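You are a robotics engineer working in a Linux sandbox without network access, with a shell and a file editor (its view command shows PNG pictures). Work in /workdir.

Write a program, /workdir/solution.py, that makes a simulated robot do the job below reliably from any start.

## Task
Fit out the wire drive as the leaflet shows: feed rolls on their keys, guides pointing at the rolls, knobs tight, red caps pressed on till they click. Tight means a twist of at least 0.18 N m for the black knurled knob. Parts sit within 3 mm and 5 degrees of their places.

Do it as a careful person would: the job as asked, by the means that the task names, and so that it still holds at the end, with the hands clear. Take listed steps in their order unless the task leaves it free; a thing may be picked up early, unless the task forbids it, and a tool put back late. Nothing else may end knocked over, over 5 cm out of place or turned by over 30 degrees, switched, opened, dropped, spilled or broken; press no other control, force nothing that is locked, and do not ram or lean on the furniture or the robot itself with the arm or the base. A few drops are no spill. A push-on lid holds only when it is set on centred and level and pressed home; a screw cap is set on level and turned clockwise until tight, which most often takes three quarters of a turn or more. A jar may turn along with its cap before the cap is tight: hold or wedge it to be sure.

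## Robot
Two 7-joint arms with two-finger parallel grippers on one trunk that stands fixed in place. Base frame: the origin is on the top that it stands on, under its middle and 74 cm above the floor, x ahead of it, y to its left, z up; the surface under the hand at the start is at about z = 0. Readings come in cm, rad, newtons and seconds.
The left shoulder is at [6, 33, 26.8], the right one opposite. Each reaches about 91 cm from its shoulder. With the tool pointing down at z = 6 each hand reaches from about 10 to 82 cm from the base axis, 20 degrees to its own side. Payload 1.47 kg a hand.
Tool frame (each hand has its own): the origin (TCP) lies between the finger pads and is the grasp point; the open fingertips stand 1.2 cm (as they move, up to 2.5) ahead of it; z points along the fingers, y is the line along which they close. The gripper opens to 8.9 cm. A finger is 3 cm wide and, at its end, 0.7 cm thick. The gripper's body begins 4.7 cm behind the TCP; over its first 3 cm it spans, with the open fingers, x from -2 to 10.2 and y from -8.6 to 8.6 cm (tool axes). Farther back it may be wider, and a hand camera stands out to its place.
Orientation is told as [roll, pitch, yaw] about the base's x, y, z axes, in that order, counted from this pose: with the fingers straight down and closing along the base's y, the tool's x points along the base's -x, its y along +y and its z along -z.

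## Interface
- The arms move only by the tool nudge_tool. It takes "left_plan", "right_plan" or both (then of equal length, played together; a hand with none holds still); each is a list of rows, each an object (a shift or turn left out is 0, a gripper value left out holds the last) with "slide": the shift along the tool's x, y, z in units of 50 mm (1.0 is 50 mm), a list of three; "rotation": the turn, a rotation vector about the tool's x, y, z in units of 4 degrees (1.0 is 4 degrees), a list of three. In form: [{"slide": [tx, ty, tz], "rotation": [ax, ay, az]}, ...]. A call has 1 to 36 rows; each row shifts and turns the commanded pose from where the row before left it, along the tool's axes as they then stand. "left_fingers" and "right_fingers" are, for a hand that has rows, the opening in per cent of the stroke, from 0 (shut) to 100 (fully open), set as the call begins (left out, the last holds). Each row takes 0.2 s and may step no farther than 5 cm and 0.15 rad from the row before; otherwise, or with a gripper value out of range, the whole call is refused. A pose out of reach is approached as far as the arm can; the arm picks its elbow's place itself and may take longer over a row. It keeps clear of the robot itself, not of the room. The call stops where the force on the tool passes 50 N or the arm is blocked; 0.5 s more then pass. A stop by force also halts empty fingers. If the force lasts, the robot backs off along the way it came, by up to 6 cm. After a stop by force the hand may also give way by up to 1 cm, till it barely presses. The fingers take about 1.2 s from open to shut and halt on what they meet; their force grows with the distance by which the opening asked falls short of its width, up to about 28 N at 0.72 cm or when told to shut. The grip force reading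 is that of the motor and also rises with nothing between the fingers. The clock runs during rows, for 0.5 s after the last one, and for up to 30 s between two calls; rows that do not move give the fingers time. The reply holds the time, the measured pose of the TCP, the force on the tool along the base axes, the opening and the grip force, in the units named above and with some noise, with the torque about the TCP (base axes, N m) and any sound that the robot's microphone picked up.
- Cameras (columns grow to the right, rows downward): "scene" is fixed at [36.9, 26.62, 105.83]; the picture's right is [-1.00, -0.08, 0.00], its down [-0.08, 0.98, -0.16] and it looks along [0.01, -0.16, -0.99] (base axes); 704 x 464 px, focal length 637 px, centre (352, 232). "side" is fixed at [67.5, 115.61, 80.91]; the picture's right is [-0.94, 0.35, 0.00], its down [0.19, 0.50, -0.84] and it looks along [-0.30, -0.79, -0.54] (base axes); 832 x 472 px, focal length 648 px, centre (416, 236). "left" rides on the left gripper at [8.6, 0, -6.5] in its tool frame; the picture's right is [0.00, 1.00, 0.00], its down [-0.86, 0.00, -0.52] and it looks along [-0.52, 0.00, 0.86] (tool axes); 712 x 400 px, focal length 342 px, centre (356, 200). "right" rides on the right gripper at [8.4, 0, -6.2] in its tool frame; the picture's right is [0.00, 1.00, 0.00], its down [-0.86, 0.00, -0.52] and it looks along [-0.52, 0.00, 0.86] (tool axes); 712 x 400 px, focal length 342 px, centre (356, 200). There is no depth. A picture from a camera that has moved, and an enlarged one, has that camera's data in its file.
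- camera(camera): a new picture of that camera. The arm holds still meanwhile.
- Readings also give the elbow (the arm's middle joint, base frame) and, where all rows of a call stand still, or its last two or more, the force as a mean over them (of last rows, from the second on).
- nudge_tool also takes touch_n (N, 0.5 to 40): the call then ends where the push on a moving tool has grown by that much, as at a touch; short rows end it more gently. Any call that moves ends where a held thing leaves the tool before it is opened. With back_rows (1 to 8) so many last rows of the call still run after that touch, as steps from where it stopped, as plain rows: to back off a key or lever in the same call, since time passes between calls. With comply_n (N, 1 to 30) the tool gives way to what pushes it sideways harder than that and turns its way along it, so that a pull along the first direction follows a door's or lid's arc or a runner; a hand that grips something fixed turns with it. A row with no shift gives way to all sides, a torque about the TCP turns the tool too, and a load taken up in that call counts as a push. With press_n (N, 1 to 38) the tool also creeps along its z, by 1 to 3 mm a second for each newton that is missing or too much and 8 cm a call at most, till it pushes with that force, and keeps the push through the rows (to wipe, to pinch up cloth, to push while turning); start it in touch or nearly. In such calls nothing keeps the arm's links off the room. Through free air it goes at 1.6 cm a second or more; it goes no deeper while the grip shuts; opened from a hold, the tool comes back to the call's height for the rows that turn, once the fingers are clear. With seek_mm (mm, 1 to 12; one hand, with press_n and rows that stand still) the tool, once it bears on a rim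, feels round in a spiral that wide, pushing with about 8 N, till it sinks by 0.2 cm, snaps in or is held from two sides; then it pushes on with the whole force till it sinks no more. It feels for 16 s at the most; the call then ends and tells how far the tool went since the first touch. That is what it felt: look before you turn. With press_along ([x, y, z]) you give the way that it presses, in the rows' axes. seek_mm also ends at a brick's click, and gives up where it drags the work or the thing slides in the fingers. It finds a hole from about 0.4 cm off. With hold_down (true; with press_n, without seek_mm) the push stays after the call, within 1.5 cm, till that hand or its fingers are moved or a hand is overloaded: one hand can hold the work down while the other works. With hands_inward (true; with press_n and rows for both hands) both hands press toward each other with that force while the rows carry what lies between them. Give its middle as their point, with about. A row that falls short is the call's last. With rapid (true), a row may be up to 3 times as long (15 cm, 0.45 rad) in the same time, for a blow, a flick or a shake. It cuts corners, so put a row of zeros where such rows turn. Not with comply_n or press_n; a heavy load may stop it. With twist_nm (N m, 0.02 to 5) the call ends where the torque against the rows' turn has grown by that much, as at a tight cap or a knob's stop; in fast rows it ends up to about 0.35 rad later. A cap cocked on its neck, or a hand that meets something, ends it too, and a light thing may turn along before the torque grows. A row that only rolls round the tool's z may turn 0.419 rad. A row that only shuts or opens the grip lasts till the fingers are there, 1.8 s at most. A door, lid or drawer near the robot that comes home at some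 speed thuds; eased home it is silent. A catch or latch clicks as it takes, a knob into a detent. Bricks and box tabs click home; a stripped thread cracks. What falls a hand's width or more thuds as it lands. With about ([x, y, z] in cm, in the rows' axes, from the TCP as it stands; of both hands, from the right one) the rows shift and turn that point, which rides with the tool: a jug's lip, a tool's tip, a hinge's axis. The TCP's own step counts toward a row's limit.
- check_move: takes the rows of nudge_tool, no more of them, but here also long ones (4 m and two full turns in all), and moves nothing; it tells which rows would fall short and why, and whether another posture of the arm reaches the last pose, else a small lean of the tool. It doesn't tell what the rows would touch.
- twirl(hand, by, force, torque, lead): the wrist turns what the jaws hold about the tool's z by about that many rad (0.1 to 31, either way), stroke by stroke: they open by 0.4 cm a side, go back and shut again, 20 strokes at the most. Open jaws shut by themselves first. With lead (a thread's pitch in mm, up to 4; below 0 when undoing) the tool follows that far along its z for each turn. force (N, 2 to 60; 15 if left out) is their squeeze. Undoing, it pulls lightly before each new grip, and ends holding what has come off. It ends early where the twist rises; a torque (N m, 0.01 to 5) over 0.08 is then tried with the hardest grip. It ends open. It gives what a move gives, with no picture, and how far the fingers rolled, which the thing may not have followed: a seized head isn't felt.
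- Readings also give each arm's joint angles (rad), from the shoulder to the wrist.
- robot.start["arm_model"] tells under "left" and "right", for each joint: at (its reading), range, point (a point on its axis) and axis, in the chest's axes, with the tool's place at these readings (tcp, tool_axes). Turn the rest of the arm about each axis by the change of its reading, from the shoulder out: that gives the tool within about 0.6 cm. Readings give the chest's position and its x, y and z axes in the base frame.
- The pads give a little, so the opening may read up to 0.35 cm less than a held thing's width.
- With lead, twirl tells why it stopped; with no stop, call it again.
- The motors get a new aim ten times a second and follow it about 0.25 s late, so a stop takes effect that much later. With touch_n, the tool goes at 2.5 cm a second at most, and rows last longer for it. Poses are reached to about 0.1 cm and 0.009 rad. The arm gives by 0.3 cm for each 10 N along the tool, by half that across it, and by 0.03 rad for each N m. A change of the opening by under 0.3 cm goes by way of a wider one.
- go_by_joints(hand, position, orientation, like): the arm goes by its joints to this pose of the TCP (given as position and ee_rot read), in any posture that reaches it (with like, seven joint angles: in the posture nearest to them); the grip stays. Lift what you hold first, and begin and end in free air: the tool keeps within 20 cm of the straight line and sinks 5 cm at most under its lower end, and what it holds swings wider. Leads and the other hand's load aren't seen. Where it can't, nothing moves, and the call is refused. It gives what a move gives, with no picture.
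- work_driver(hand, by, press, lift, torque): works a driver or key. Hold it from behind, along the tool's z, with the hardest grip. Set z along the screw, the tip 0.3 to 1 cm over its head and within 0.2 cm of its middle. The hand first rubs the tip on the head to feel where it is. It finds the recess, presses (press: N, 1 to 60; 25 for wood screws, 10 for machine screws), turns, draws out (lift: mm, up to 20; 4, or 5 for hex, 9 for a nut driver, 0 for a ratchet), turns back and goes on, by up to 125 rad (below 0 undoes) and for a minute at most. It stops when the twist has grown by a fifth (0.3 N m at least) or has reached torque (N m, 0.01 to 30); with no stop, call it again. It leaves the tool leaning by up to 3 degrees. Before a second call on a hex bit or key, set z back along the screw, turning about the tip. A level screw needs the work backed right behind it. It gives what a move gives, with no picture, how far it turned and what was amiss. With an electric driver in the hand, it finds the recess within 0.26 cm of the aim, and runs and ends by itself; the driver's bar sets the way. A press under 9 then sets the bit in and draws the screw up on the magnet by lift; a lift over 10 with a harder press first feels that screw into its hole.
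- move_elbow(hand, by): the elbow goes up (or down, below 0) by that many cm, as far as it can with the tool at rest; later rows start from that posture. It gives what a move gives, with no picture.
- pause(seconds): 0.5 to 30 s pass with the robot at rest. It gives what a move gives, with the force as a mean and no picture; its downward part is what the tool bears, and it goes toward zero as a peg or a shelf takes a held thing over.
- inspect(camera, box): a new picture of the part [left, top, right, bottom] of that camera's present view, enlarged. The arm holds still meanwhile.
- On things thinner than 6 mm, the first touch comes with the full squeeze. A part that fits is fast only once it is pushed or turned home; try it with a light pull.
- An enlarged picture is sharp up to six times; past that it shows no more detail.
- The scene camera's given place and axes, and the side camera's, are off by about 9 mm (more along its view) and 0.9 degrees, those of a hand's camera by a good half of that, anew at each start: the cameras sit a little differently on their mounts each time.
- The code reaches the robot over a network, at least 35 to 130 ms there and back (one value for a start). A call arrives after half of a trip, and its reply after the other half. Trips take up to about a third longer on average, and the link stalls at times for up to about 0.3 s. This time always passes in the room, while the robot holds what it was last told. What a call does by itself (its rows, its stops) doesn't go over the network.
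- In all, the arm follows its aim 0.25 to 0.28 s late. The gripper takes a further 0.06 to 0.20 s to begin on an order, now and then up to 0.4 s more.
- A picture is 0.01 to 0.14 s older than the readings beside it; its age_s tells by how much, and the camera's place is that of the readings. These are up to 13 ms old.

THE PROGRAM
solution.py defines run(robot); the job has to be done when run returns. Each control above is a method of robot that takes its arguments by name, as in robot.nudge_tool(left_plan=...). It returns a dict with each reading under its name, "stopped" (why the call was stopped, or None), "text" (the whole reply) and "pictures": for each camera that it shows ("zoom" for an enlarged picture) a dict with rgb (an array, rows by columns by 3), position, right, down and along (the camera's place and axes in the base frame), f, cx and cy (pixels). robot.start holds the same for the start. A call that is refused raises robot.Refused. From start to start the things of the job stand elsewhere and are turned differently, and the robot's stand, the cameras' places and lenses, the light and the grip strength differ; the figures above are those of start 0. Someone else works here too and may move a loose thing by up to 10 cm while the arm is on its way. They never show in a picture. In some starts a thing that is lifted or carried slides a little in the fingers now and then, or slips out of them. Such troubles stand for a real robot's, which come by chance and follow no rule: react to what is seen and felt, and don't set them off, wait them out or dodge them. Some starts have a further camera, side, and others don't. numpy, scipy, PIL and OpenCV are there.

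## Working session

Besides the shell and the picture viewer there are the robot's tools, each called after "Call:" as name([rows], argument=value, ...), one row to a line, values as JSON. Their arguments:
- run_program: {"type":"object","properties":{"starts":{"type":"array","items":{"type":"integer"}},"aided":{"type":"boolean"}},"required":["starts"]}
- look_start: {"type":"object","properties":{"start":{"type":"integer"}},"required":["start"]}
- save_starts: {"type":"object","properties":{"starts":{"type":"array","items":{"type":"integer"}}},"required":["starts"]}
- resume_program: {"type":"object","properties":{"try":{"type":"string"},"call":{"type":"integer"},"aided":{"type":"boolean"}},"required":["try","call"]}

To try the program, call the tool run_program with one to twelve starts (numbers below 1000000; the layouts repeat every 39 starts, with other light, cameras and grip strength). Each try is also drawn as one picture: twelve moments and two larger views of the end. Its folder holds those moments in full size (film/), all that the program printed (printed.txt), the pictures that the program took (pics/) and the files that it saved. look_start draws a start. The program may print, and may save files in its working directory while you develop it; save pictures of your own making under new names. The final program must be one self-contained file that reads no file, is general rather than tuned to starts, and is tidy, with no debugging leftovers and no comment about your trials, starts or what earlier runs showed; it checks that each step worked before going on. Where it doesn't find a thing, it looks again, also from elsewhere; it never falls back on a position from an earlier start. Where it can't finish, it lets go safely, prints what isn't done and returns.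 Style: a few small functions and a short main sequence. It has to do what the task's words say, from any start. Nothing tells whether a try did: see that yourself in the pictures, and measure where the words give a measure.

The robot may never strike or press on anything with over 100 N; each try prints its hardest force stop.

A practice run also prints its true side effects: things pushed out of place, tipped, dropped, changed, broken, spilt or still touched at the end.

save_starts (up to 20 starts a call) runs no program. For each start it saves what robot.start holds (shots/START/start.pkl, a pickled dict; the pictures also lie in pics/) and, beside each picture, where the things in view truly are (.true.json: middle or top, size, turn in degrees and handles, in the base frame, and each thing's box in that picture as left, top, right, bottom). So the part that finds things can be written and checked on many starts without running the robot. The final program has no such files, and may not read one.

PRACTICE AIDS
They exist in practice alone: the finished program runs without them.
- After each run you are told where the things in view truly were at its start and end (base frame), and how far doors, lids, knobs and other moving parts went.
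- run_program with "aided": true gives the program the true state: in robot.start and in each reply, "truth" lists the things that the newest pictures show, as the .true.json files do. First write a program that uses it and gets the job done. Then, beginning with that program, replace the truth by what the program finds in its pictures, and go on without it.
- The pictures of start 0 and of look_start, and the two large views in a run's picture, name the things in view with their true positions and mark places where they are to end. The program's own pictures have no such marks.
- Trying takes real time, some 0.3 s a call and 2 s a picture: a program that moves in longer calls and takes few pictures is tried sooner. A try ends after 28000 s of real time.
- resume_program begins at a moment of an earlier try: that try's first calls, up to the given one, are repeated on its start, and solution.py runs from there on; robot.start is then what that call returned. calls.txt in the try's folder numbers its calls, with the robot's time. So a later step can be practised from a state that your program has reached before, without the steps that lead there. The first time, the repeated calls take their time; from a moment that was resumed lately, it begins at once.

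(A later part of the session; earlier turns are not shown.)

```bash
cd /workdir; ls; ls src tmp runs; cat src/a_geometry.py src/b_arm.py src/c_plan.py
```

```text
pics
runs
shots
solution.py
src
start0
tmp
runs:
003_start0
004_start0
005_start0
006_start0
007_start0
008_start0

src:
a_geometry.py
b_arm.py
c_plan.py

tmp:
armfit.py
balls.py
base0.py
cal.py
cal2.py
drives.pkl
drv.py
ex3.py
kin.py
m1.png
m2.png
mont.py
side.py
t_ik.py
u.py
x0.npy
x1.npy
"""Fit out the wire drive: feed rolls, pressure rolls, guides, knobs, bridge, caps.

Lengths are in cm, angles in rad, and poses are 4 x 4 matrices in the robot's base frame.
"""
from dataclasses import dataclass, field
from itertools import product

import cv2
import numpy as np
from numpy import pi
from numpy.linalg import inv, norm
from scipy import ndimage
from scipy.optimize import least_squares
from scipy.spatial.transform import Rotation


class Failed(Exception):
    """A step did not work."""


# ---------------------------------------------------------------- geometry

def pose(x=0.0, y=0.0, z=0.0, rx=0.0, ry=0.0, rz=0.0):
    """A shift, and a turn about the fixed x, y and z axes in that order."""
    T = np.eye(4)
    T[:3, :3] = Rotation.from_euler("xyz", [rx, ry, rz]).as_matrix()
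    T[:3, 3] = x, y, z
    return T


def apply(T, points):
    return np.asarray(points, float) @ T[:3, :3].T + T[:3, 3]


def turn_of(T):
    return Rotation.from_matrix(T[..., :3, :3]).as_rotvec()


def yaw_of(T):
    return np.arctan2(T[1, 0], T[0, 0])


def apart(A, B):
    return norm(A[:3, 3] - B[:3, 3])


def wrap(angle):
    return (angle + pi) % (2 * pi) - pi


def circle(count):
    return np.arange(count) * 2 * pi / count


def box(T, x, y, z, rounding=0.0):
    """A solid that spans the given ranges in frame T, with its upright edges rounded."""
    low, high = np.array([x, y, z], float).T
    return inv(T @ pose(*(low + high) / 2)), (high - low) / 2, rounding


def post(T, radius, z):
    return box(T, (-radius, radius), (-radius, radius), z, radius)


def distance(solids, points):
    """Distance of each point from the nearest solid, below 0 inside it."""
    flat = points.reshape(-1, 3).astype(np.float32)
    nearest = np.full(len(flat), 99, np.float32)
    for T, half, rounding in solids:
        x, y, z = (np.abs(T[:3, :3].astype(np.float32) @ flat.T + T[:3, 3:].astype(np.float32))
                   - (half - [rounding, rounding, 0]).astype(np.float32)[:, None])
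        r = np.hypot(np.maximum(x, 0), np.maximum(y, 0)) + np.minimum(np.maximum(x, y), 0) - rounding
        d = np.hypot(np.maximum(r, 0), np.maximum(z, 0)) + np.minimum(np.maximum(r, z), 0)
        nearest = np.minimum(nearest, d)
    return nearest.reshape(points.shape[:-1])


def gap(solids, poses, balls):
    """For each pose, the clearance of the balls (x, y, z, radius) that ride on it."""
    points = balls[:, :3] @ poses[..., :3, :3].swapaxes(-1, -2) + poses[..., None, :3, 3]
    return (distance(solids, points) - balls[:, 3]).min(-1)


def beads(a, b, radius, spacing):
    """Balls in a row from a to b."""
    count = 1 + int(np.ceil(norm(np.subtract(a, b)) / spacing))
    return np.c_[np.linspace(a, b, count), np.full(count, radius)]


# ---------------------------------------------------------------- the robot

ORIGIN = np.eye(4)
DOWN = pose(ry=pi)
STROKE = 8.9
# The right arm stretched upward, from its foot: link, two ends and radius. The left is its mirror image.
LINKS = [(2, (0, 7.5, 26.8), (0, 7.5, 39), 4.8), (2, (0, 0, 40), (0, 0, 47), 5),
         (3, (0, 0, 47), (5.3, 0, 56), 5), (4, (5.3, -9, 56), (-2.5, -9, 67), 4.5),
         (5, (-2.5, 0, 68), (-2.5, 0, 77), 4.5), (5, (-2.5, -6.5, 84), (-2.5, -5.5, 90.4), 3.8),
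         (6, (-2.5, 0, 90.4), (-10.1, 0, 90.4), 4.2), (6, (-10.1, 0, 87), (-10.1, 0, 99), 4.2)]
TRUNK = [post(pose(-1), 4.9, (0, 11)), box(ORIGIN, (-12, 6), (-3.2, 3.2), (9, 11.5), 1),
         post(pose(-1, 0, 11, ry=-0.233), 2.2, (0, 120))]
# Starting values for joints 3, 5 and 6: the plain posture, then those that reach near the arm's own foot.
POSTURES = [(0, 0, 1.1)] + [(s * a, s * b, c) for s in (1, -1) for a, b, c in
                            ((0.8, 0.3, 1.1), (1.3, 1.2, 1.2), (0, 1.6, 0.3), (0.3, 2.6, -0.9), (-0.5, 2.4, -0.9))]


def fingertip(opening):
    """How far the fingertips stand ahead of the TCP."""
    return np.sqrt(5.5 ** 2 - (opening / 2 - 0.9) ** 2) - 2.99


def finger_balls(opening):
    """Points on the outside of both fingers."""
    rows = [beads((-half, opening / 2 + out, fingertip(opening) - back),
                  (half, opening / 2 + out, fingertip(opening) - back), 0, 0.75)
            for back, out, half in ((0, 0, 1.5), (0, 0.7, 1.5), (1, 0.7, 1.5), (1, 1.2, 0.9), (2, 0, 1.5),
                                    (2, 0.7, 1.5), (2.4, 1.2, 0.9), (3.8, 0, 1.5), (3.8, 0.7, 1.5),
                                    (3.8, 2.0, 1.1), (5, 3.3, 1.1), (6.1, 4.1, 1.1))]
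    side = np.vstack(rows)
    return np.vstack([side, side * [1, -1, 1, 1]])


def body_balls():
    """The gripper's body with its knuckles, motor box and camera."""
    return np.vstack([beads((0, -4, -6.7), (0, 4, -6.7), 2.1, 1.4), beads((0, -6, -7), (0, 6, -7), 1.5, 12),
                      beads((0, -3, -9.5), (0, 3, -9.5), 3, 2), beads((0, -2, -13), (0, 2, -13), 3.9, 2),
                      beads((-4, -1.5, -9.5), (-4, 1.5, -9.5), 1.8, 1.5), beads((3, 0, -12), (9, 0, -8), 1, 1.5),
                      beads((9.2, 0, -7.3), (9.2, 0, -7.3), 2.5, 1)])


BODY = body_balls()


class Arm:
    """One arm: its kinematics and shape, and the calls that move it."""

    def __init__(self, robot, name):
        self.robot, self.name, self.reply = robot, name, robot.start
        model, chest = robot.start["arm_model"][name], np.array(robot.start["chest position"])
        self.limits = np.array(model["range"]).T + [[0.07], [-0.07]]
        self.axes, self.points = np.array(model["axis"]), model["point"] + chest
        self.at, self.tcp = np.array(model["at"]), np.eye(4)
        self.tcp[:3, :3], self.tcp[:3, 3] = np.transpose(model["tool_axes"]), model["tcp"] + chest
        self.foot = pose(*self.points[0, :2])
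        self.side = np.sign(self.axes[0, 2])
        upright = self.frames(np.zeros(7))
        self.links = []
        for link, a, b, radius in LINKS:
            ends = apply(inv(upright[link]) @ self.foot, np.array([a, b]) * [1, self.side, 1])
            self.links.append((link, beads(*ends, radius, 4)))
        self.column = [post(self.foot, 6.4, (0, 1.2)), post(self.foot, 5.2, (0, 32)),
                       box(self.foot, (-9.5, 0), (-2.5, 2.5), (0, 5))]

    def frames(self, q):
        """How each link has moved from the model's posture, for joint angles q (..., 7)."""
        T = np.broadcast_to(ORIGIN, q.shape[:-1] + (4, 4))
        frames = [T]
        for i, (axis, point) in enumerate(zip(self.axes, self.points)):
            K = np.zeros((4, 4))
            K[:3, :3] = np.cross(np.eye(3), axis / norm(axis))
            K[:3, 3] = -K[:3, :3] @ point
            angle = (q[..., i] - self.at[i])[..., None, None]
            T = T @ (ORIGIN + np.sin(angle) * K + (1 - np.cos(angle)) * K @ K)
            frames.append(T)
        return frames

    def forward(self, q):
        return self.frames(q)[7] @ self.tcp

    def inverse(self, goals, q, steps=14):
        """Joint angles near q for each of the goals, and whether they reach it."""
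        q = np.array(np.broadcast_to(q, (len(goals), 7)), float)
        for _ in range(steps):
            frames = np.stack(self.frames(q), 1)
            T = frames[:, 7] @ self.tcp
            error = np.c_[goals[:, :3, 3] - T[:, :3, 3], 20 * turn_of(goals @ inv(T))]
            axes = np.einsum("nkij,kj->nki", frames[:, :7, :3, :3], self.axes)
            points = np.einsum("nkij,kj->nki", frames[:, :7, :3, :3], self.points) + frames[:, :7, :3, 3]
            J = np.concatenate([np.cross(axes, T[:, None, :3, 3] - points), 20 * axes], 2)
            J[:, :6] *= np.where((q <= self.limits[0]) | (q >= self.limits[1]), 0.1, 1)[:, :6, None]
            step = (J @ np.linalg.solve(J.swapaxes(1, 2) @ J + 0.1 * np.eye(6), error[..., None]))[..., 0]
            q += step / np.maximum(1, np.abs(step).max(1, keepdims=True) / 0.5)
            q[:, :6] = np.clip(q[:, :6], *self.limits[:, :6])
        return q, norm(error, axis=1) < 0.05

    def solve(self, goals, postures):
        """Joint angles for each of the goals in its kind of posture, and whether they reach it."""
        wrist = (goals @ [0, 0, -24.7, 1])[:, :3] - self.foot[:3, 3]
        reach = np.clip((norm(wrist[:, :2], axis=1) - 30) / 40, 0, 1)
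        q = np.tile([0, -0.5, 0, 2.7, 0, 0, 0], (len(goals), 1))
        q[:, [2, 4, 5]] = postures
        q += np.outer(reach, [0, 1.2, 0, -1.6, 0, 0.3, 0])
        offset = self.forward(q)[:, :2, 3] - self.foot[:2, 3]
        q[:, 0] = self.side * wrap(np.arctan2(wrist[:, 1], wrist[:, 0]) - np.arctan2(offset[:, 1], offset[:, 0]))
        twist = inv(self.forward(q)) @ goals
        q[:, 6] = self.side * np.arctan2(twist[:, 1, 0] - twist[:, 0, 1], twist[:, 0, 0] + twist[:, 1, 1])
        q, reached = self.inverse(goals, q, 18)
        q[:, 6] = wrap(q[:, 6])
        return q, reached & (np.abs(q[:, 6]) < self.limits[1, 6] - 0.15)

    def link_gap(self, solids, q):
        """Clearance of the links from the solids, and of the wrist and hand from the arm's own base."""
        frames = self.frames(q)
        gaps = [gap(solids + (self.column if link > 4 else []), frames[link], balls) for link, balls in self.links]
        for link, balls in self.links[:2]:
            for late, moving in self.links[5:] + [(7, np.c_[apply(self.tcp, BODY[:, :3]), BODY[:, 3]])]:
                between = inv(frames[link]) @ frames[late]
                points = moving[:, :3] @ between[..., :3, :3].swapaxes(-1, -2) + between[..., None, :3, 3]
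                spans = norm(points[..., None, :] - balls[:, :3], axis=-1) - balls[:, 3] - moving[:, 3:]
                gaps.append(spans.min((-1, -2)))
        return np.min(gaps, 0)

    def solids(self):
        """The arm as it stands, as an obstacle for the other one."""
        frames = self.frames(self.q)
        groups = [(frames[link], balls) for link, balls in self.links]
        groups.append((self.tool, np.array([[0, 0, -1, 5], [0, 0, -8, 7], [9, 0, -7, 3.0]])))
        return self.column + [post(pose(*apply(T, ball[:3])), ball[3], (-ball[3], ball[3]))
                              for T, balls in groups for ball in balls[::max(1, len(balls) // 2)]]

    def read(self, what):
        return np.array(self.reply[f"{self.name}_{what}"])

    @property
    def q(self):
        return self.read("joint angles")

    @property
    def tool(self):
        return pose(*self.read("position"), *self.read("ee_rot")) @ DOWN

    @property
    def opening(self):
        return float(self.read("width"))

    def call(self, control, **arguments):
        try:
            self.reply = getattr(self.robot, control)(**arguments)
        except self.robot.Refused as refusal:
            raise Failed(f"{control} was refused: {refusal}")
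        return self.reply["stopped"]

    def nudge(self, rows, opening=None, **options):
        if opening is not None:
            options[f"{self.name}_fingers"] = float(np.clip(100 * opening / STROKE, 0, 100))
        return self.call("nudge_tool", **{f"{self.name}_plan": rows}, **options)

    def rows(self, goal, step):
        """Rows along the straight line from the tool to the goal."""
        change = inv(self.tool) @ goal
        shift, turn = change[:3, 3], turn_of(change)
        count = int(np.clip(np.ceil(max(norm(shift) / step, norm(turn) / 0.12)), 1, 34))
        return [{"slide": Rotation.from_rotvec(-turn * i / count).apply(shift / count / 5).tolist(),
                 "rotation": (np.degrees(turn / count) / 4).tolist()} for i in range(count)]

    def glide(self, goal, step=2.0, **options):
        """Go straight to the goal and come to rest; returns why it stopped early, if it did."""
        return self.nudge(self.rows(goal, step) + [{}], **options)

    def can_glide(self, goal):
        return "fall short" not in self.robot.check_move(**{f"{self.name}_plan": self.rows(goal, 3)})["text"]

    def grip(self, opening):
        self.nudge([{}], opening)

    def swing(self, goal):
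        """Go to the joint angles, in short pieces so that the way stays the one that was checked."""
        start = self.q
        for q in np.linspace(start, goal, 2 + int(np.abs(goal - start)[:6].max() / 0.9))[1:]:
            T = self.forward(q)
            orientation = Rotation.from_matrix((T @ DOWN)[:3, :3]).as_euler("xyz")
            stopped = self.call("go_by_joints", hand=self.name, position=T[:3, 3].tolist(),
                                orientation=orientation.tolist(), like=q.tolist())
            if stopped or np.abs(self.q - q).max() > 0.3:
                raise Failed(f"the {self.name} arm did not arrive ({stopped})")


# ---------------------------------------------------------------- ways through the room

def hand_balls(opening, load=None):
    """The whole hand in the tool's frame, with what it carries."""
    return np.vstack([finger_balls(opening), BODY] + ([] if load is None else [load]))


def postures_for(arm, solids, goals, hovers):
    """For each goal, the cost and the angles of the best posture at its hover pose that also reaches the goal."""
    count, kinds = len(goals), len(POSTURES)
    q, reached = arm.solve(np.repeat(goals, kinds, 0), np.tile(POSTURES, (count, 1)))
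    above, reached_above = arm.inverse(np.repeat(hovers, kinds, 0), q, 8)
    both = np.stack([q, above], 1)
    slack = np.minimum(both - arm.limits[0], arm.limits[1] - both).min((1, 2))
    good = reached & reached_above & (slack > 0.03) & (np.abs(q - above).max(1) < 0.9)
    cost = np.full(len(q), np.inf)
    if good.any():
        room = arm.link_gap(solids, both[good]).min(1)
        cost[good] = (np.where(room < 0.3, np.inf, 0.3 * np.maximum(0, 3 - room))
                      + 3 * np.maximum(0, 0.3 - slack[good]) + 0.2 * np.abs(q[good, 2])
                      + np.abs(above[good] - arm.q) @ [0.05, 0.05, 0.1, 0.05, 0.15, 0.05, 0.04])
    best = cost.reshape(count, kinds).argmin(1) + kinds * np.arange(count)
    return cost[best], above[best]


def route(arm, goal, solids, load=None):
    """Joint angles to pass on a clear way from where the arm stands to the goal."""
    hand = hand_balls(arm.opening, load)

    def room(q):
        return np.minimum(arm.link_gap(solids, q) + 1, gap(solids + arm.column, arm.forward(q), hand))

    def clear(a, b):
        q = np.linspace(a, b, 3 + int(np.abs(b - a) @ [14, 14, 10, 10, 6, 6, 3]))
        from_ends = norm(q[:, None] - ends, axis=2)
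        return (room(q) >= np.minimum(2.5, at_ends - 0.15 + 3 * from_ends).min(1)).all()

    def raised(q, height):
        T = arm.forward(q)
        return arm.inverse((pose(z=max(0, height - T[2, 3])) @ T)[None], q)[0][0].clip(*arm.limits)

    ends = np.array([arm.q, goal])
    at_ends = room(ends)
    chance = np.random.default_rng(0)
    for attempt in range(120):
        height = (0, 19, 26, 34)[min(attempt, 3) if attempt < 4 else 1 + attempt % 3]
        vias = [raised(q, height) for q in ends] if height else []
        if attempt >= 4:
            middle = np.mean(vias, 0) + chance.normal(0, 0.25 + attempt / 200, 7)
            vias.insert(1, middle.clip(*arm.limits))
        way = [ends[0], *vias, goal]
        if all(clear(a, b) for a, b in zip(way, way[1:])):
            for i in range(len(way) - 2, 0, -1):
                if clear(way[i - 1], way[i + 1]):
                    del way[i]
            return way[1:]
    raise Failed(f"no clear way for the {arm.name} arm")
```

```bash
cd /workdir; cat tmp/ex3.py; cat tmp/u.py; ls runs/008_start0 runs/008_start0/pics; cat runs/008_start0/printed.txt | head -100
```

```text
import json
def room_solids(D,L):
    return [box(ORIGIN,(-200,200),(-200,200),(-50,0)),box(D,(-200,200),(42,99),(0-20,200)),box(D,(-11,11),(-6,6),(-8,0)),box(D,(-4.5,4.5),(-3,3),(0,3.4)),box(D,(-3,3),(0,14),(-8,-1)),
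      box(L@pose(0,-9.65,0,rx=-.52),(-21,21),(0,15),(0,31))]
CAM=np.eye(4);CAM[:3,:3]=np.array([[0,1,0],[-.8554,0,-.518],[-.518,0,.8554]]).T;CAM[:3,3]=8.56,0,-6.46
LOG=[]
def shot(arm,pt=None,half=3):
    if pt is None: r=arm.robot.camera(camera=arm.name)
    else:
        q=apply(inv(arm.tool@CAM),pt);u,v=356+342*q[0]/q[2],200+342*q[1]/q[2];s=342*half/q[2]
        r=arm.robot.inspect(camera=arm.name,box=[int(x) for x in(max(0,u-s*1.78),max(0,v-s),min(712,u+s*1.78),min(400,v+s))])
    p=list(r['pictures'].values())[0]
    LOG.append(dict({k:v for k,v in p.items() if k!='rgb'},p=arm.tool[:3,3].tolist(),R=arm.tool[:3,:3].tolist(),w=arm.opening,hand=arm.name))
    for h in('left','right'): json.dump([l for l in LOG if l['hand']==h],open(h+'_log.json','w'),default=lambda a:np.asarray(a).tolist())
def goto(arm,other,S,goals,to=None):
    goals=np.array(goals);S=S+other.solids()
    g=gap(S+arm.column,goals,hand_balls(arm.opening))
    c,q=postures_for(arm,S,goals if to is None else np.array(to),goals);c[g<1]=np.inf
    if not np.isfinite(c.min()): print('none',goals[0][:3,3].round(1),g.round(1));return False
    i=c.argmin();t=arm.reply['time']
    try:
        way=route(arm,q[i],S)
        for w in way: arm.swing(w)
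    except Failed as e: print('FAIL',e,q[i].round(2),arm.q);return False
    print(arm.name,goals[i][:3,3].round(1),'vias',len(way),'dt',round(arm.reply['time']-t,1),'q',arm.q,'dq',np.abs(arm.q-q[i]).max().round(3),'err',apart(arm.tool,goals[i]).round(2))
    arm.nudge([{}]);return True
def view(pt,d,yaw,pitch): return pose(*pt,0,pitch,yaw)@DOWN@pose(*(-d*CAM[:3,2]-CAM[:3,3]))
def run(robot):
    L,R=Arm(robot,'left'),Arm(robot,'right')
    D=pose(32.94,16.65,7.6,rz=-2.353)
    S=room_solids(D,pose(60.4,3.7,0,rz=np.radians(-135)))+TRUNK
    for p in ([30.9,-.9],[33.8,-8],[10.3,2.4],[13.3,15.2],[21.3,9.6]): S.append(post(pose(*p),2,(0,3.6)))
    h=R
    for yaw,pitch in [(-0.8,0),(0.3,.4),(0.8,-.3),(2,0)]:
        if goto(R,L,S,[view(D[:3,3],18,yaw+k,pitch) for k in(0,.2,-.2)]): shot(R,D[:3,3],6.5)
    for pt,yaw in (([30.9,-.9,1.8],np.radians(73)),([33.8,-8,1.8],np.radians(126)),([16.7,-17.8,.8],2.4),([10.3,2.4,1.8],2.27),([23.5,-2,1.3],2.35)):
        for pitch in (-.6,.45):
            if goto(R,L,S,[view(pt,d,yaw+k,pitch) for k in(0,pi) for d in (19,25)]): shot(R,pt,3 if pt[0]!=23.5 else 6)
    goto(R,L,S,[pose(30,-35,30,rz=y)@DOWN for y in circle(8)])
    pt=[13.3,15.2,1.3]
    if goto(L,R,S,[view(pt,20,y,-.6) for y in circle(12)]): shot(L,pt,3)
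    L.grip(0)
    for T,z in ((pose(16,42,0),0),(D@pose(8,2.8),7.6)):
        if goto(L,R,S,[T@pose(0,0,10,rz=y)@DOWN for y in circle(12)],[T@pose(0,0,2.5,rz=y)@DOWN for y in circle(12)]):
            print('can',L.can_glide(L.tool@pose(z=7.5)))
            g=L.tool@pose(z=6.5);print(L.glide(g),(inv(g)@L.tool)[:3,3].round(2),L.q)
            print(L.glide(L.tool@pose(z=1.6),.1,touch_n=2),L.tool[:3,3],L.read('force'))
            L.nudge([{}]*3);print(L.tool[:3,3],L.read('force'));shot(L)
            L.glide(L.tool@pose(z=-8))
    L.grip(3.6)
    for y in(-.35,-1.92):
        goto(L,R,S,[pose(50,50,14,rz=y)@DOWN])
        p=robot.start['pictures']['side'];q=(np.array([50,50,20])-p['position'])@np.array([p['right'],p['down'],p['along']]).T
        u,v=p['cx']+p['f']*q[0]/q[2],p['cy']+p['f']*q[1]/q[2]
        robot.inspect(camera='side',box=[int(u-110),int(v-62),int(u+110),int(v+62)]);shot(L)
import json,cv2,numpy as np
def load(p):
    p=p.replace('.png','')
    d=json.load(open(p+'.json')); d['rgb']=cv2.imread(p+'.png')[:,:,::-1].copy(); return d
def ray(p,u,v):
    d=np.array(p['along'])+np.array(p['right'])*(u-p['cx'])/p['f']+np.array(p['down'])*(v-p['cy'])/p['f']
    return np.array(p['position'],float),d/np.linalg.norm(d)
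def tri(rs):
    A=0;b=0
    for o,d in rs:
        M=np.eye(3)-np.outer(d,d);A=A+M;b=b+M@o
    return np.linalg.solve(A,b)
def onz(p,u,v,z):
    o,d=ray(p,u,v); return o+d*(z-o[2])/d[2]
from scipy.spatial.transform import Rotation as Rot
from scipy.optimize import least_squares
from scipy import ndimage as ndi
import glob
def loadrun(run,hand):
    log=json.load(open(f'{run}/{hand}_log.json'))
    fs=[f for f in sorted(glob.glob(f'{run}/pics/*.png')) if '000_' not in f]
    pics=[load(f) for f in fs]
    out=[]
    for f,p in zip(fs,pics):
        for l in log:
            if np.allclose(l['position'],p['position'],atol=0.011) and abs(l['f']-p['f'])<.1 and abs(l['cx']-p['cx'])<.1 and abs(l['age_s']-p['age_s'])<1e-3:
                p['p']=np.array(l['p']);p['R']=np.array(l['R']);p['w']=l['w'];p['file']=f;out.append(p);break
    return out
def cam(p,c=np.zeros(6)):
    A=np.array([p['right'],p['down'],p['along']]).T
    return np.array(p['position'])+A@c[:3], A@Rot.from_rotvec(c[3:6]).as_matrix()
def proj(p,P,c=np.zeros(6)):
    o,A=cam(p,c); q=(P-o)@A
    return q[...,:2]/q[...,2:]*p['f']+[p['cx'],p['cy']]
def fix(p,c):
    o,A=cam(p,c); return dict(p,position=o,right=A[:,0],down=A[:,1],along=A[:,2])
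def topview(p,c,yaw,half,step):
    hx,hy=(half,half) if np.isscalar(half) else half
    xs=np.arange(-hx,hx+1e-6,step);ys=np.arange(hy,-hy-1e-6,-step)
    X,Y=np.meshgrid(xs,ys);co,si=np.cos(yaw),np.sin(yaw)
    P=np.stack([c[0]+co*X-si*Y,c[1]+si*X+co*Y,np.full_like(X,c[2])],-1)
    uv=(proj(p,P)-.5).astype(np.float32)
    return cv2.remap(p['rgb'],uv[...,0],uv[...,1],cv2.INTER_LINEAR)
def grid(im,half,step,every=1):
    im=im.copy();hx,hy=(half,half) if np.isscalar(half) else half
    for g in np.arange(-int(hx//every)*every,hx,every):
        u=int(round((g+hx)/step));im[::4,u]=(255,0,0) if abs(g)>1e-6 else (255,255,0)
    for g in np.arange(-int(hy//every)*every,hy,every):
        v=int(round((hy-g)/step));im[min(v,im.shape[0]-1),::4]=(255,0,0) if abs(g)>1e-6 else (255,255,0)
    return im
runs/008_start0:
calls.txt
film
film.png
left_log.json
pics
printed.txt
right_log.json
solution.py

runs/008_start0/pics:
000_left.json
000_left.png
000_right.json
000_right.png
000_scene.json
000_scene.png
000_side.json
000_side.png
003_zoom.json
003_zoom.png
007_zoom.json
007_zoom.png
010_zoom.json
010_zoom.png
014_zoom.json
014_zoom.png
019_zoom.json
019_zoom.png
024_zoom.json
024_zoom.png
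028_zoom.json
028_zoom.png
033_zoom.json
033_zoom.png
038_zoom.json
038_zoom.png
043_zoom.json
043_zoom.png
048_zoom.json
048_zoom.png
052_zoom.json
052_zoom.png
055_zoom.json
055_zoom.png
060_zoom.json
060_zoom.png
071_zoom.json
071_zoom.png
084_left.json
084_left.png
097_left.json
097_left.png
104_zoom.json
104_zoom.png
105_left.json
105_left.png
108_zoom.json
108_zoom.png
109_left.json
109_left.png
right [32.3 17.1 16.5] vias 1 dt 2.2 q [ 1.045  0.375  0.051  1.735 -0.023  1.033 -1.436] dq 0.051 err 0.09
right [35.7 16.9 16.1] vias 1 dt 2.0 q [ 0.827  0.675  0.133  1.279  0.215  1.468 -2.351] dq 0.047 err 0.02
right [30.2 14.7 15.9] vias 1 dt 2.2 q [ 1.025  0.145  0.12   2.161 -0.305  0.6   -2.37 ] dq 0.042 err 0.04
right [33.4 16.  16.5] vias 1 dt 5.9 q [ 1.08   0.361 -0.021  1.756  0.01   1.025  1.998] dq 0.021 err 0.06
right [29.  -7.2  9.2] vias 1 dt 4.5 q [ 0.85  -0.281  0.063  2.875  1.684  0.222  1.157] dq 0.011 err 0.12
right [30.2 -3.3 17.1] vias 1 dt 4.3 q [ 0.555 -0.466  0.314  2.773  0.707  0.492 -0.988] dq 0.012 err 0.07
right [29.9 -2.7  9.2] vias 1 dt 3.3 q [ 1.121  0.18   0.045  2.281 -0.579  1.094 -0.653] dq 0.051 err 0.05
right [32.  -5.5 11.2] vias 2 dt 5.8 q [ 0.977  0.01   0.047  2.405 -0.511  0.972  2.307] dq 0.021 err 0.05
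right [ 21.6 -22.2   8.2] vias 1 dt 3.8 q [ 0.218 -0.401 -0.112  2.932  0.461  1.073  0.545] dq 0.013 err 0.04
right [ 14.8 -16.1  16.1] vias 1 dt 3.8 q [ 1.375 -0.768  0.129  2.875 -0.279  1.314  2.309] dq 0.064 err 0.02
right [14.5 -2.6  9.2] vias 1 dt 3.5 q [ 0.956 -0.319  0.087  2.88   1.096  0.677  0.993] dq 0.024 err 0.03
right [11.9  0.5 17.1] vias 1 dt 4.0 q [ 1.025 -0.531  0.182  2.773  0.71   0.799 -1.562] dq 0.022 err 0.04
right [28.1 -6.7  8.7] vias 1 dt 3.6 q [ 0.499 -0.038  0.068  2.588  0.78   0.902  0.768] dq 0.018 err 0.06
right [25.7 -4.2 10.7] vias 2 dt 5.8 q [ 0.646 -0.166  0.108  2.634  0.672  0.812 -2.101] dq 0.053 err 0.02
right [ 30. -35.  30.] vias 1 dt 2.6 q [-8.400e-02 -8.460e-01  0.000e+00  2.512e+00  2.000e-03  1.473e+00
 -2.438e+00] dq 0.004 err 0.04
left [13.3  7.7  9.1] vias 2 dt 76.9 q [ 1.302  0.042  0.079  2.438 -0.117  1.26  -0.119] dq 0.067 err 0.06
left [16. 42. 10.] vias 1 dt 6.5 q [ 0.321 -0.654 -0.682  2.915  2.594 -0.84   0.133] dq 0.012 err 0.11
can True
None [-0.09  0.05 -0.16] [ 0.438 -0.353 -0.871  2.958  2.538 -0.49   0.141]
stopped in row 14 (left hand): the force on the tool changed by as much as was asked; the commanded pose now lies on the row's line, as far along as the tool got [15.92 42.02  2.45] [0.1 0.1 0. ]
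[15.92 42.01  2.45] [ 0.2 -0.1 -0.3]
left [29.3  9.  17.6] vias 1 dt 5.8 q [ 7.98e-01 -4.00e-01  2.00e-03  2.59e+00  2.00e-03  9.49e-01  1.20e-02] dq 0.006 err 0.05
can True
None [ 0.01 -0.02  0.02] [ 0.791 -0.264  0.009  2.686  0.007  0.719  0.009]
stopped in row 11 (left hand): the force on the tool changed by as much as was asked; the commanded pose now lies on the row's line, as far along as the tool got [29.28  9.   10.24] [ 1.  -0.2  0.7]
[29.29  9.   10.24] [-0.5 -0.2  0. ]
left [50. 50. 14.] vias 1 dt 4.4 q [-0.367  0.117 -0.005  2.168  0.007  0.859  2.416] dq 0.007 err 0.05
left [50. 50. 14.] vias 1 dt 2.9 q [-0.433  0.119  0.063  2.169 -0.007  0.855  0.857] dq 0.064 err 0.02
```

```bash
cd /workdir; cat tmp/mont.py; cat tmp/side.py; cat tmp/cal2.py; cat tmp/cal.py; cat tmp/drv.py; P=runs/008_start0/pics; python3 tmp/mont.py tmp/m1.png 3 0.9 $P/019_zoom.png $P/024_zoom.png $P/028_zoom.png $P/033_zoom.png $P/038_zoom.png $P/043_zoom.png $P/048_zoom.png $P/052_zoom.png $P/071_zoom.png $P/055_zoom.png $P/060_zoom.png $P/084_left.png
```

```text
import sys, cv2, numpy as np
def mont(files, cols, out, scale=1.0, labels=None):
    ims=[cv2.imread(f) if isinstance(f,str) else f for f in files]
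    ims=[cv2.resize(i,None,fx=scale,fy=scale,interpolation=cv2.INTER_AREA if scale<1 else cv2.INTER_CUBIC) for i in ims]
    h=max(i.shape[0] for i in ims); w=max(i.shape[1] for i in ims)
    rows=(len(ims)+cols-1)//cols
    M=np.zeros((rows*h,cols*w,3),np.uint8)
    for k,i in enumerate(ims):
        r,c=divmod(k,cols); M[r*h:r*h+i.shape[0],c*w:c*w+i.shape[1]]=i
        lab=labels[k] if labels else (files[k] if isinstance(files[k],str) else str(k))
        cv2.putText(M,str(lab)[-34:],(c*w+4,r*h+14),cv2.FONT_HERSHEY_SIMPLEX,0.45,(0,255,255),1)
    cv2.imwrite(out,M)
if __name__=='__main__':
    mont(sys.argv[4:],int(sys.argv[2]),sys.argv[1],float(sys.argv[3]))
import sys; sys.path.insert(0,'tmp')
from u import *
from mont import mont
def sideview(p,c,half,step,u=None):
    """picture resampled on the upright plane through c that faces the camera"""
    d=np.array(c)-p['position'];d[2]=0;d/=np.linalg.norm(d)
    r=np.array([d[1],-d[0],0]) if u is None else np.array(u)
    xs=np.arange(-half[0],half[0]+1e-6,step);zs=np.arange(half[1],-half[1]-1e-6,-step)
    X,Z=np.meshgrid(xs,zs)
    P=np.array(c)+X[...,None]*r+Z[...,None]*np.array([0,0,1.])
    uv=(proj(p,P)-.5).astype(np.float32)
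    return grid(cv2.remap(p['rgb'],uv[...,0],uv[...,1],cv2.INTER_CUBIC),half,step,.5)[:,:,::-1]
if __name__=='__main__':
    x=np.load('tmp/x1.npy');pics=[fix(p,x[:6]) for p in loadrun('runs/006_start0','left')]
    D=lambda *v:x[6:9]+Rot.from_euler('z',x[9]).apply(v)
    ims=[sideview(pics[10],D(-3.4,-1.9,2),(2.5,2.5),.01),sideview(pics[9],D(-3.4,1.9,2),(2.5,2.5),.01),sideview(pics[4],D(-3.4,-1.9,2),(2.5,2.5),.01)]
    ims+=[grid(topview(pics[8],D(-3.4,-1.9,1.1),x[9],2.5,.01),2.5,.01,.5)[:,:,::-1]]
    ims+=[grid(topview(pics[13],[42.2,35.3,1.2],np.radians(86),2.5,.01),2.5,.01,.5)[:,:,::-1],grid(topview(pics[15],[58,29.3,1.2],0,2.5,.01),2.5,.01,.5)[:,:,::-1]]
    mont(ims,3,'tmp/m1.png')
import sys; sys.path.insert(0,'tmp')
from u import *
from mont import mont
pics=loadrun('runs/006_start0','left')
import sys
for p in pics:
    if sys.argv[1]=='tool':
        p['position']=p['p']+p['R']@[8.56,0,-6.46];p['right']=p['R']@[0,1,0];p['along']=p['R']@[-.518,0,.8554];p['down']=p['R']@[-.8554,0,-.518]
pics=[pics[i] for i in (0,1,3,5,6,7,9,11)]
names='dx dy dz rx ry rz x y z yaw sx shx shy px py rs hc ay ra fy Lx y0 y1 off'.split()
x=np.array([-.07,-.26,-.29,0,.003,.004,32.94,16.65,7.0,-2.353,7.8,.75,.56,3.4,1.9,1.19,.28,1.9,.98,0,10.8,-6,4,0.])
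def circ(c,r,n=40):
    a=np.arange(n)*2*np.pi/n
    return np.c_[c[0]+r*np.cos(a),c[1]+r*np.sin(a),np.full(n,c[2])],np.c_[np.cos(a),np.sin(a),0*a]
def rect(x0,x1,y0,y1,z,n,m):
    P=[];N=[]
    for t in np.linspace(.15,.85,n): P+=[[x0+(x1-x0)*t,y0,z],[x0+(x1-x0)*t,y1,z]];N+=[[0,-1,0],[0,1,0]]
    for t in np.linspace(.15,.85,m): P+=[[x0,y0+(y1-y0)*t,z],[x1,y0+(y1-y0)*t,z]];N+=[[-1,0,0],[1,0,0]]
    return np.array(P,float),np.array(N,float)
def model(x,p):
    d=dict(zip(names,x))
    Rz=Rot.from_euler('z',d['yaw']).as_matrix();t=np.array([d['x'],d['y'],d['z']])
    o=Rz.T@(np.array(p['position'])-t)
    Ps=[];Ns=[]
    for s in (-1,0,1):
        P,N=rect(s*d['sx']-d['shx'],s*d['sx']+d['shx'],-d['shy'],d['shy'],0,8,8);Ps.append(P);Ns.append(N)
    for s in (-1,1):
        for y,r in((-d['py'],d['rs']),(d['ay'],d['ra'])):
            P,N=circ([s*d['px'],y,0],r)
            P[:,2]=np.where(N@(o-[s*d['px'],y,0])>0,0,d['hc']) if 'fixed' not in p else np.where(p['fixed'][(s,y>0)],0,d['hc'])
            Ps.append(P);Ns.append(N)
    P=np.vstack(Ps);N=np.vstack(Ns)
    return P@Rz.T+t,N@Rz.T
def search(p,P,N,c,w):
    g=cv2.GaussianBlur(p['rgb'].astype(np.float32).mean(2),(0,0),.7)
    T=np.cross([0,0,1],N)
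    a=proj(p,P,c);t=proj(p,P+.01*T,c)-a;n=np.c_[t[:,1],-t[:,0]];n/=np.linalg.norm(n,axis=1)[:,None]
    n*=np.sign(((proj(p,P+.01*N,c)-a)*n).sum(1))[:,None]
    s=np.arange(-w,w+.01,.25)
    q=a[:,None]+s[None,:,None]*n[:,None]
    v=ndi.map_coordinates(g,[q[...,1]-.5,q[...,0]-.5],order=1,cval=np.nan)
    G=np.gradient(ndi.gaussian_filter1d(v,2,axis=1),axis=1)*4
    ok=~np.isnan(G).any(1);G=np.nan_to_num(G)
    k=G.argmax(1);ok&=(G.max(1)>8)&(k>0)&(k<len(s)-1)
    return a+s[k][:,None]*n,n,ok
free=[0,1,2,3,4,5,6,7,8,9]
for it,w in enumerate([12,8,4,2.5,2.5]):
    if it==2: free+= [10,11,12,13,14,15,16,17,18]
    M=[search(p,*model(x,p),x[:6],w) for p in pics]
    def res(v):
        y=x.copy();y[free]=v
        return np.concatenate([((proj(p,model(y,p)[0],y[:6])-m)*n).sum(1)[ok] for p,(m,n,ok) in zip(pics,M)])
    r=least_squares(res,x[free],loss='cauchy',f_scale=w/8);x[free]=r.x
    if it==4: print(it,len(r.fun),np.median(abs(r.fun)).round(3),dict(zip(names,x.round(4).tolist())))
for p,(m,n,ok) in zip(pics,M):
    e=((proj(p,model(x,p)[0],x[:6])-m)*n).sum(1); ok=ok&(abs(e)<1.2)
    print(np.linalg.lstsq(n[ok],e[ok],rcond=None)[0].round(2),ok.sum())
ims=[]
for p in pics[1:5]:
    im=cv2.resize(p['rgb'][:,:,::-1],None,fx=2,fy=2)
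    for u in proj(p,model(x,p)[0],x[:6]): cv2.circle(im,tuple((u*2).astype(int)),1,(0,0,255),-1)
    ims.append(im[:700,200:1200])
mont(ims,2,'tmp/m1.png',.8)
np.save('tmp/x1.npy',x)
import sys; sys.path.insert(0,'tmp')
from u import *
from mont import mont
pics=loadrun('runs/005_start0','left')
import sys
for p in pics:
    if sys.argv[1]=='tool':
        p['position']=p['p']+p['R']@[8.56,0,-6.46];p['right']=p['R']@[0,1,0];p['along']=p['R']@[-.518,0,.8554];p['down']=p['R']@[-.8554,0,-.518]
pics=pics[:13]
names='dx dy dz rx ry rz x y z yaw sx shx shy px py rs hc ay ra fy Lx y0 y1 off'.split()
x=np.array([0,0,0,0,0,0,32.94,16.65,7.0,-2.353,7.8,.75,.56,3.4,1.9,1.19,.28,1.9,.98,0,10.8,-6,4,0.])
def circ(c,r,n=40):
    a=np.arange(n)*2*np.pi/n
    return np.c_[c[0]+r*np.cos(a),c[1]+r*np.sin(a),np.full(n,c[2])],np.c_[np.cos(a),np.sin(a),0*a]
def rect(x0,x1,y0,y1,z,n,m):
    P=[];N=[]
    for t in np.linspace(.15,.85,n): P+=[[x0+(x1-x0)*t,y0,z],[x0+(x1-x0)*t,y1,z]];N+=[[0,-1,0],[0,1,0]]
    for t in np.linspace(.15,.85,m): P+=[[x0,y0+(y1-y0)*t,z],[x1,y0+(y1-y0)*t,z]];N+=[[-1,0,0],[1,0,0]]
    return np.array(P,float),np.array(N,float)
def model(x,p):
    d=dict(zip(names,x))
    Rz=Rot.from_euler('z',d['yaw']).as_matrix();t=np.array([d['x'],d['y'],d['z']])
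    o=Rz.T@(np.array(p['position'])-t)
    Ps=[];Ns=[]
    for s in (-1,0,1):
        P,N=rect(s*d['sx']-d['shx'],s*d['sx']+d['shx'],-d['shy'],d['shy'],0,8,8);Ps.append(P);Ns.append(N)
    for s in (-1,1):
        for y,r in((-d['py'],d['rs']),(d['ay'],d['ra'])):
            P,N=circ([s*d['px'],y,0],r)
            P[:,2]=np.where(N@(o-[s*d['px'],y,0])>0,0,d['hc']) if 'fixed' not in p else np.where(p['fixed'][(s,y>0)],0,d['hc'])
            Ps.append(P);Ns.append(N)
    P=np.vstack(Ps);N=np.vstack(Ns)
    return P@Rz.T+t,N@Rz.T
def search(p,P,N,c,w):
    g=cv2.GaussianBlur(p['rgb'].astype(np.float32).mean(2),(0,0),.7)
    T=np.cross([0,0,1],N)
    a=proj(p,P,c);t=proj(p,P+.01*T,c)-a;n=np.c_[t[:,1],-t[:,0]];n/=np.linalg.norm(n,axis=1)[:,None]
    n*=np.sign(((proj(p,P+.01*N,c)-a)*n).sum(1))[:,None]
    s=np.arange(-w,w+.01,.25)
    q=a[:,None]+s[None,:,None]*n[:,None]
    v=ndi.map_coordinates(g,[q[...,1]-.5,q[...,0]-.5],order=1,cval=np.nan)
    G=np.gradient(ndi.gaussian_filter1d(v,2,axis=1),axis=1)*4
    ok=~np.isnan(G).any(1);G=np.nan_to_num(G)
    k=G.argmax(1);ok&=(G.max(1)>8)&(k>0)&(k<len(s)-1)
    return a+s[k][:,None]*n,n,ok
free=[0,1,2,3,4,5,6,7,9]
for it,w in enumerate([6,4,3,2.5,2.5]):
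    if it==2: free+= [10,11,12,13,14,15,16,17,18]
    M=[search(p,*model(x,p),x[:6],w) for p in pics]
    def res(v):
        y=x.copy();y[free]=v
        return np.concatenate([((proj(p,model(y,p)[0],y[:6])-m)*n).sum(1)[ok] for p,(m,n,ok) in zip(pics,M)])
    r=least_squares(res,x[free],loss='cauchy',f_scale=w/8);x[free]=r.x
    if it==4: print(it,len(r.fun),np.median(abs(r.fun)).round(3),dict(zip(names,x.round(4).tolist())))
for p,(m,n,ok) in zip(pics,M):
    e=((proj(p,model(x,p)[0],x[:6])-m)*n).sum(1); ok=ok&(abs(e)<1.2)
    print(np.linalg.lstsq(n[ok],e[ok],rcond=None)[0].round(2),ok.sum())
ims=[]
for p in pics[1:5]:
    im=cv2.resize(p['rgb'][:,:,::-1],None,fx=2,fy=2)
    for u in proj(p,model(x,p)[0],x[:6]): cv2.circle(im,tuple((u*2).astype(int)),1,(0,0,255),-1)
    ims.append(im[:700,200:1200])
mont(ims,2,'tmp/m1.png',.8)
np.save('tmp/x0.npy',x)
import sys; sys.path.insert(0,'tmp')
from u import *
from mont import mont
import pickle,collections
sizes=collections.Counter()
for f in glob.glob('shots/*/pics/000_scene.true.json'):
    for t in json.load(open(f))['things']: sizes[(t['name'],tuple(t['size']))]+=1
print(sizes)
def template(step):
    X,Y=np.meshgrid(np.arange(-10,10.01,step),np.arange(4.4,-4.41,-step))
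    T=np.ones_like(X)
    for s in(-1,0,1): T[(abs(X-7.8*s)<.75)&(abs(Y)<.56)]=0
    for y,r,ri in((-1.9,1.2,.6),(1.9,1.,.45)):
        d=np.hypot(abs(X)-3.4,Y-y);T[d<r]=0;T[d<ri]=.7
    return cv2.GaussianBlur(T.astype(np.float32),(0,0),.8)
def find(p):
    step=.25;T=template(step);best=(-1,)
    c=onz(p,p['cx'],p['cy'],7)
    for yaw in np.radians(np.arange(0,360,4)):
        g=np.log(topview(p,c,yaw,40,step).mean(2,dtype=np.float32)+8)
        m=cv2.matchTemplate(cv2.GaussianBlur(g,(0,0),.6),T,cv2.TM_CCOEFF_NORMED)
        v,u=np.unravel_index(m.argmax(),m.shape)
        x,y=-40+u*step+10,40-v*step-4.4
        pos=c+Rot.from_euler('z',yaw).apply([x,y,0])
        if m[v,u]>best[0]: best=(m[v,u],pos,yaw)
    return best
if __name__=='__main__':
    out={};ims=[]
    for s in range(39):
        try: p=load(f'shots/{s}/pics/000_scene')
        except: continue
        sc,pos,yaw=find(p)
        a=topview(p,[*pos[:2],7],yaw,9,.25).mean(2)
        if a[2:12,30:42].mean()>a[-12:-2,30:42].mean(): yaw+=np.pi
        out[s]=(pos,yaw)
        L=[t for f in glob.glob(f'shots/{s}/pics/*.true.json') for t in json.load(open(f))['things'] if t['name']=='leaflet']
        rel=(Rot.from_euler('z',-yaw).apply(L[0]['centre']-pos)[:2].round(),round((L[0]['yaw']-np.degrees(yaw)+180)%360-180)) if L else None
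        print(s,round(float(sc),2),pos[:2].round(1),round((np.degrees(yaw)+180)%360-180),'leaflet',rel,'r',np.hypot(pos[0]-6,pos[1]-33).round(),np.hypot(pos[0]-6,pos[1]+33).round())
        ims.append(topview(p,[*pos[:2],0],yaw,(44,30),.28)[:,:,::-1])
    pickle.dump(out,open('tmp/drives.pkl','wb'))
    mont(ims,6,'tmp/m1.png',1,labels=[str(s) for s in out])
```

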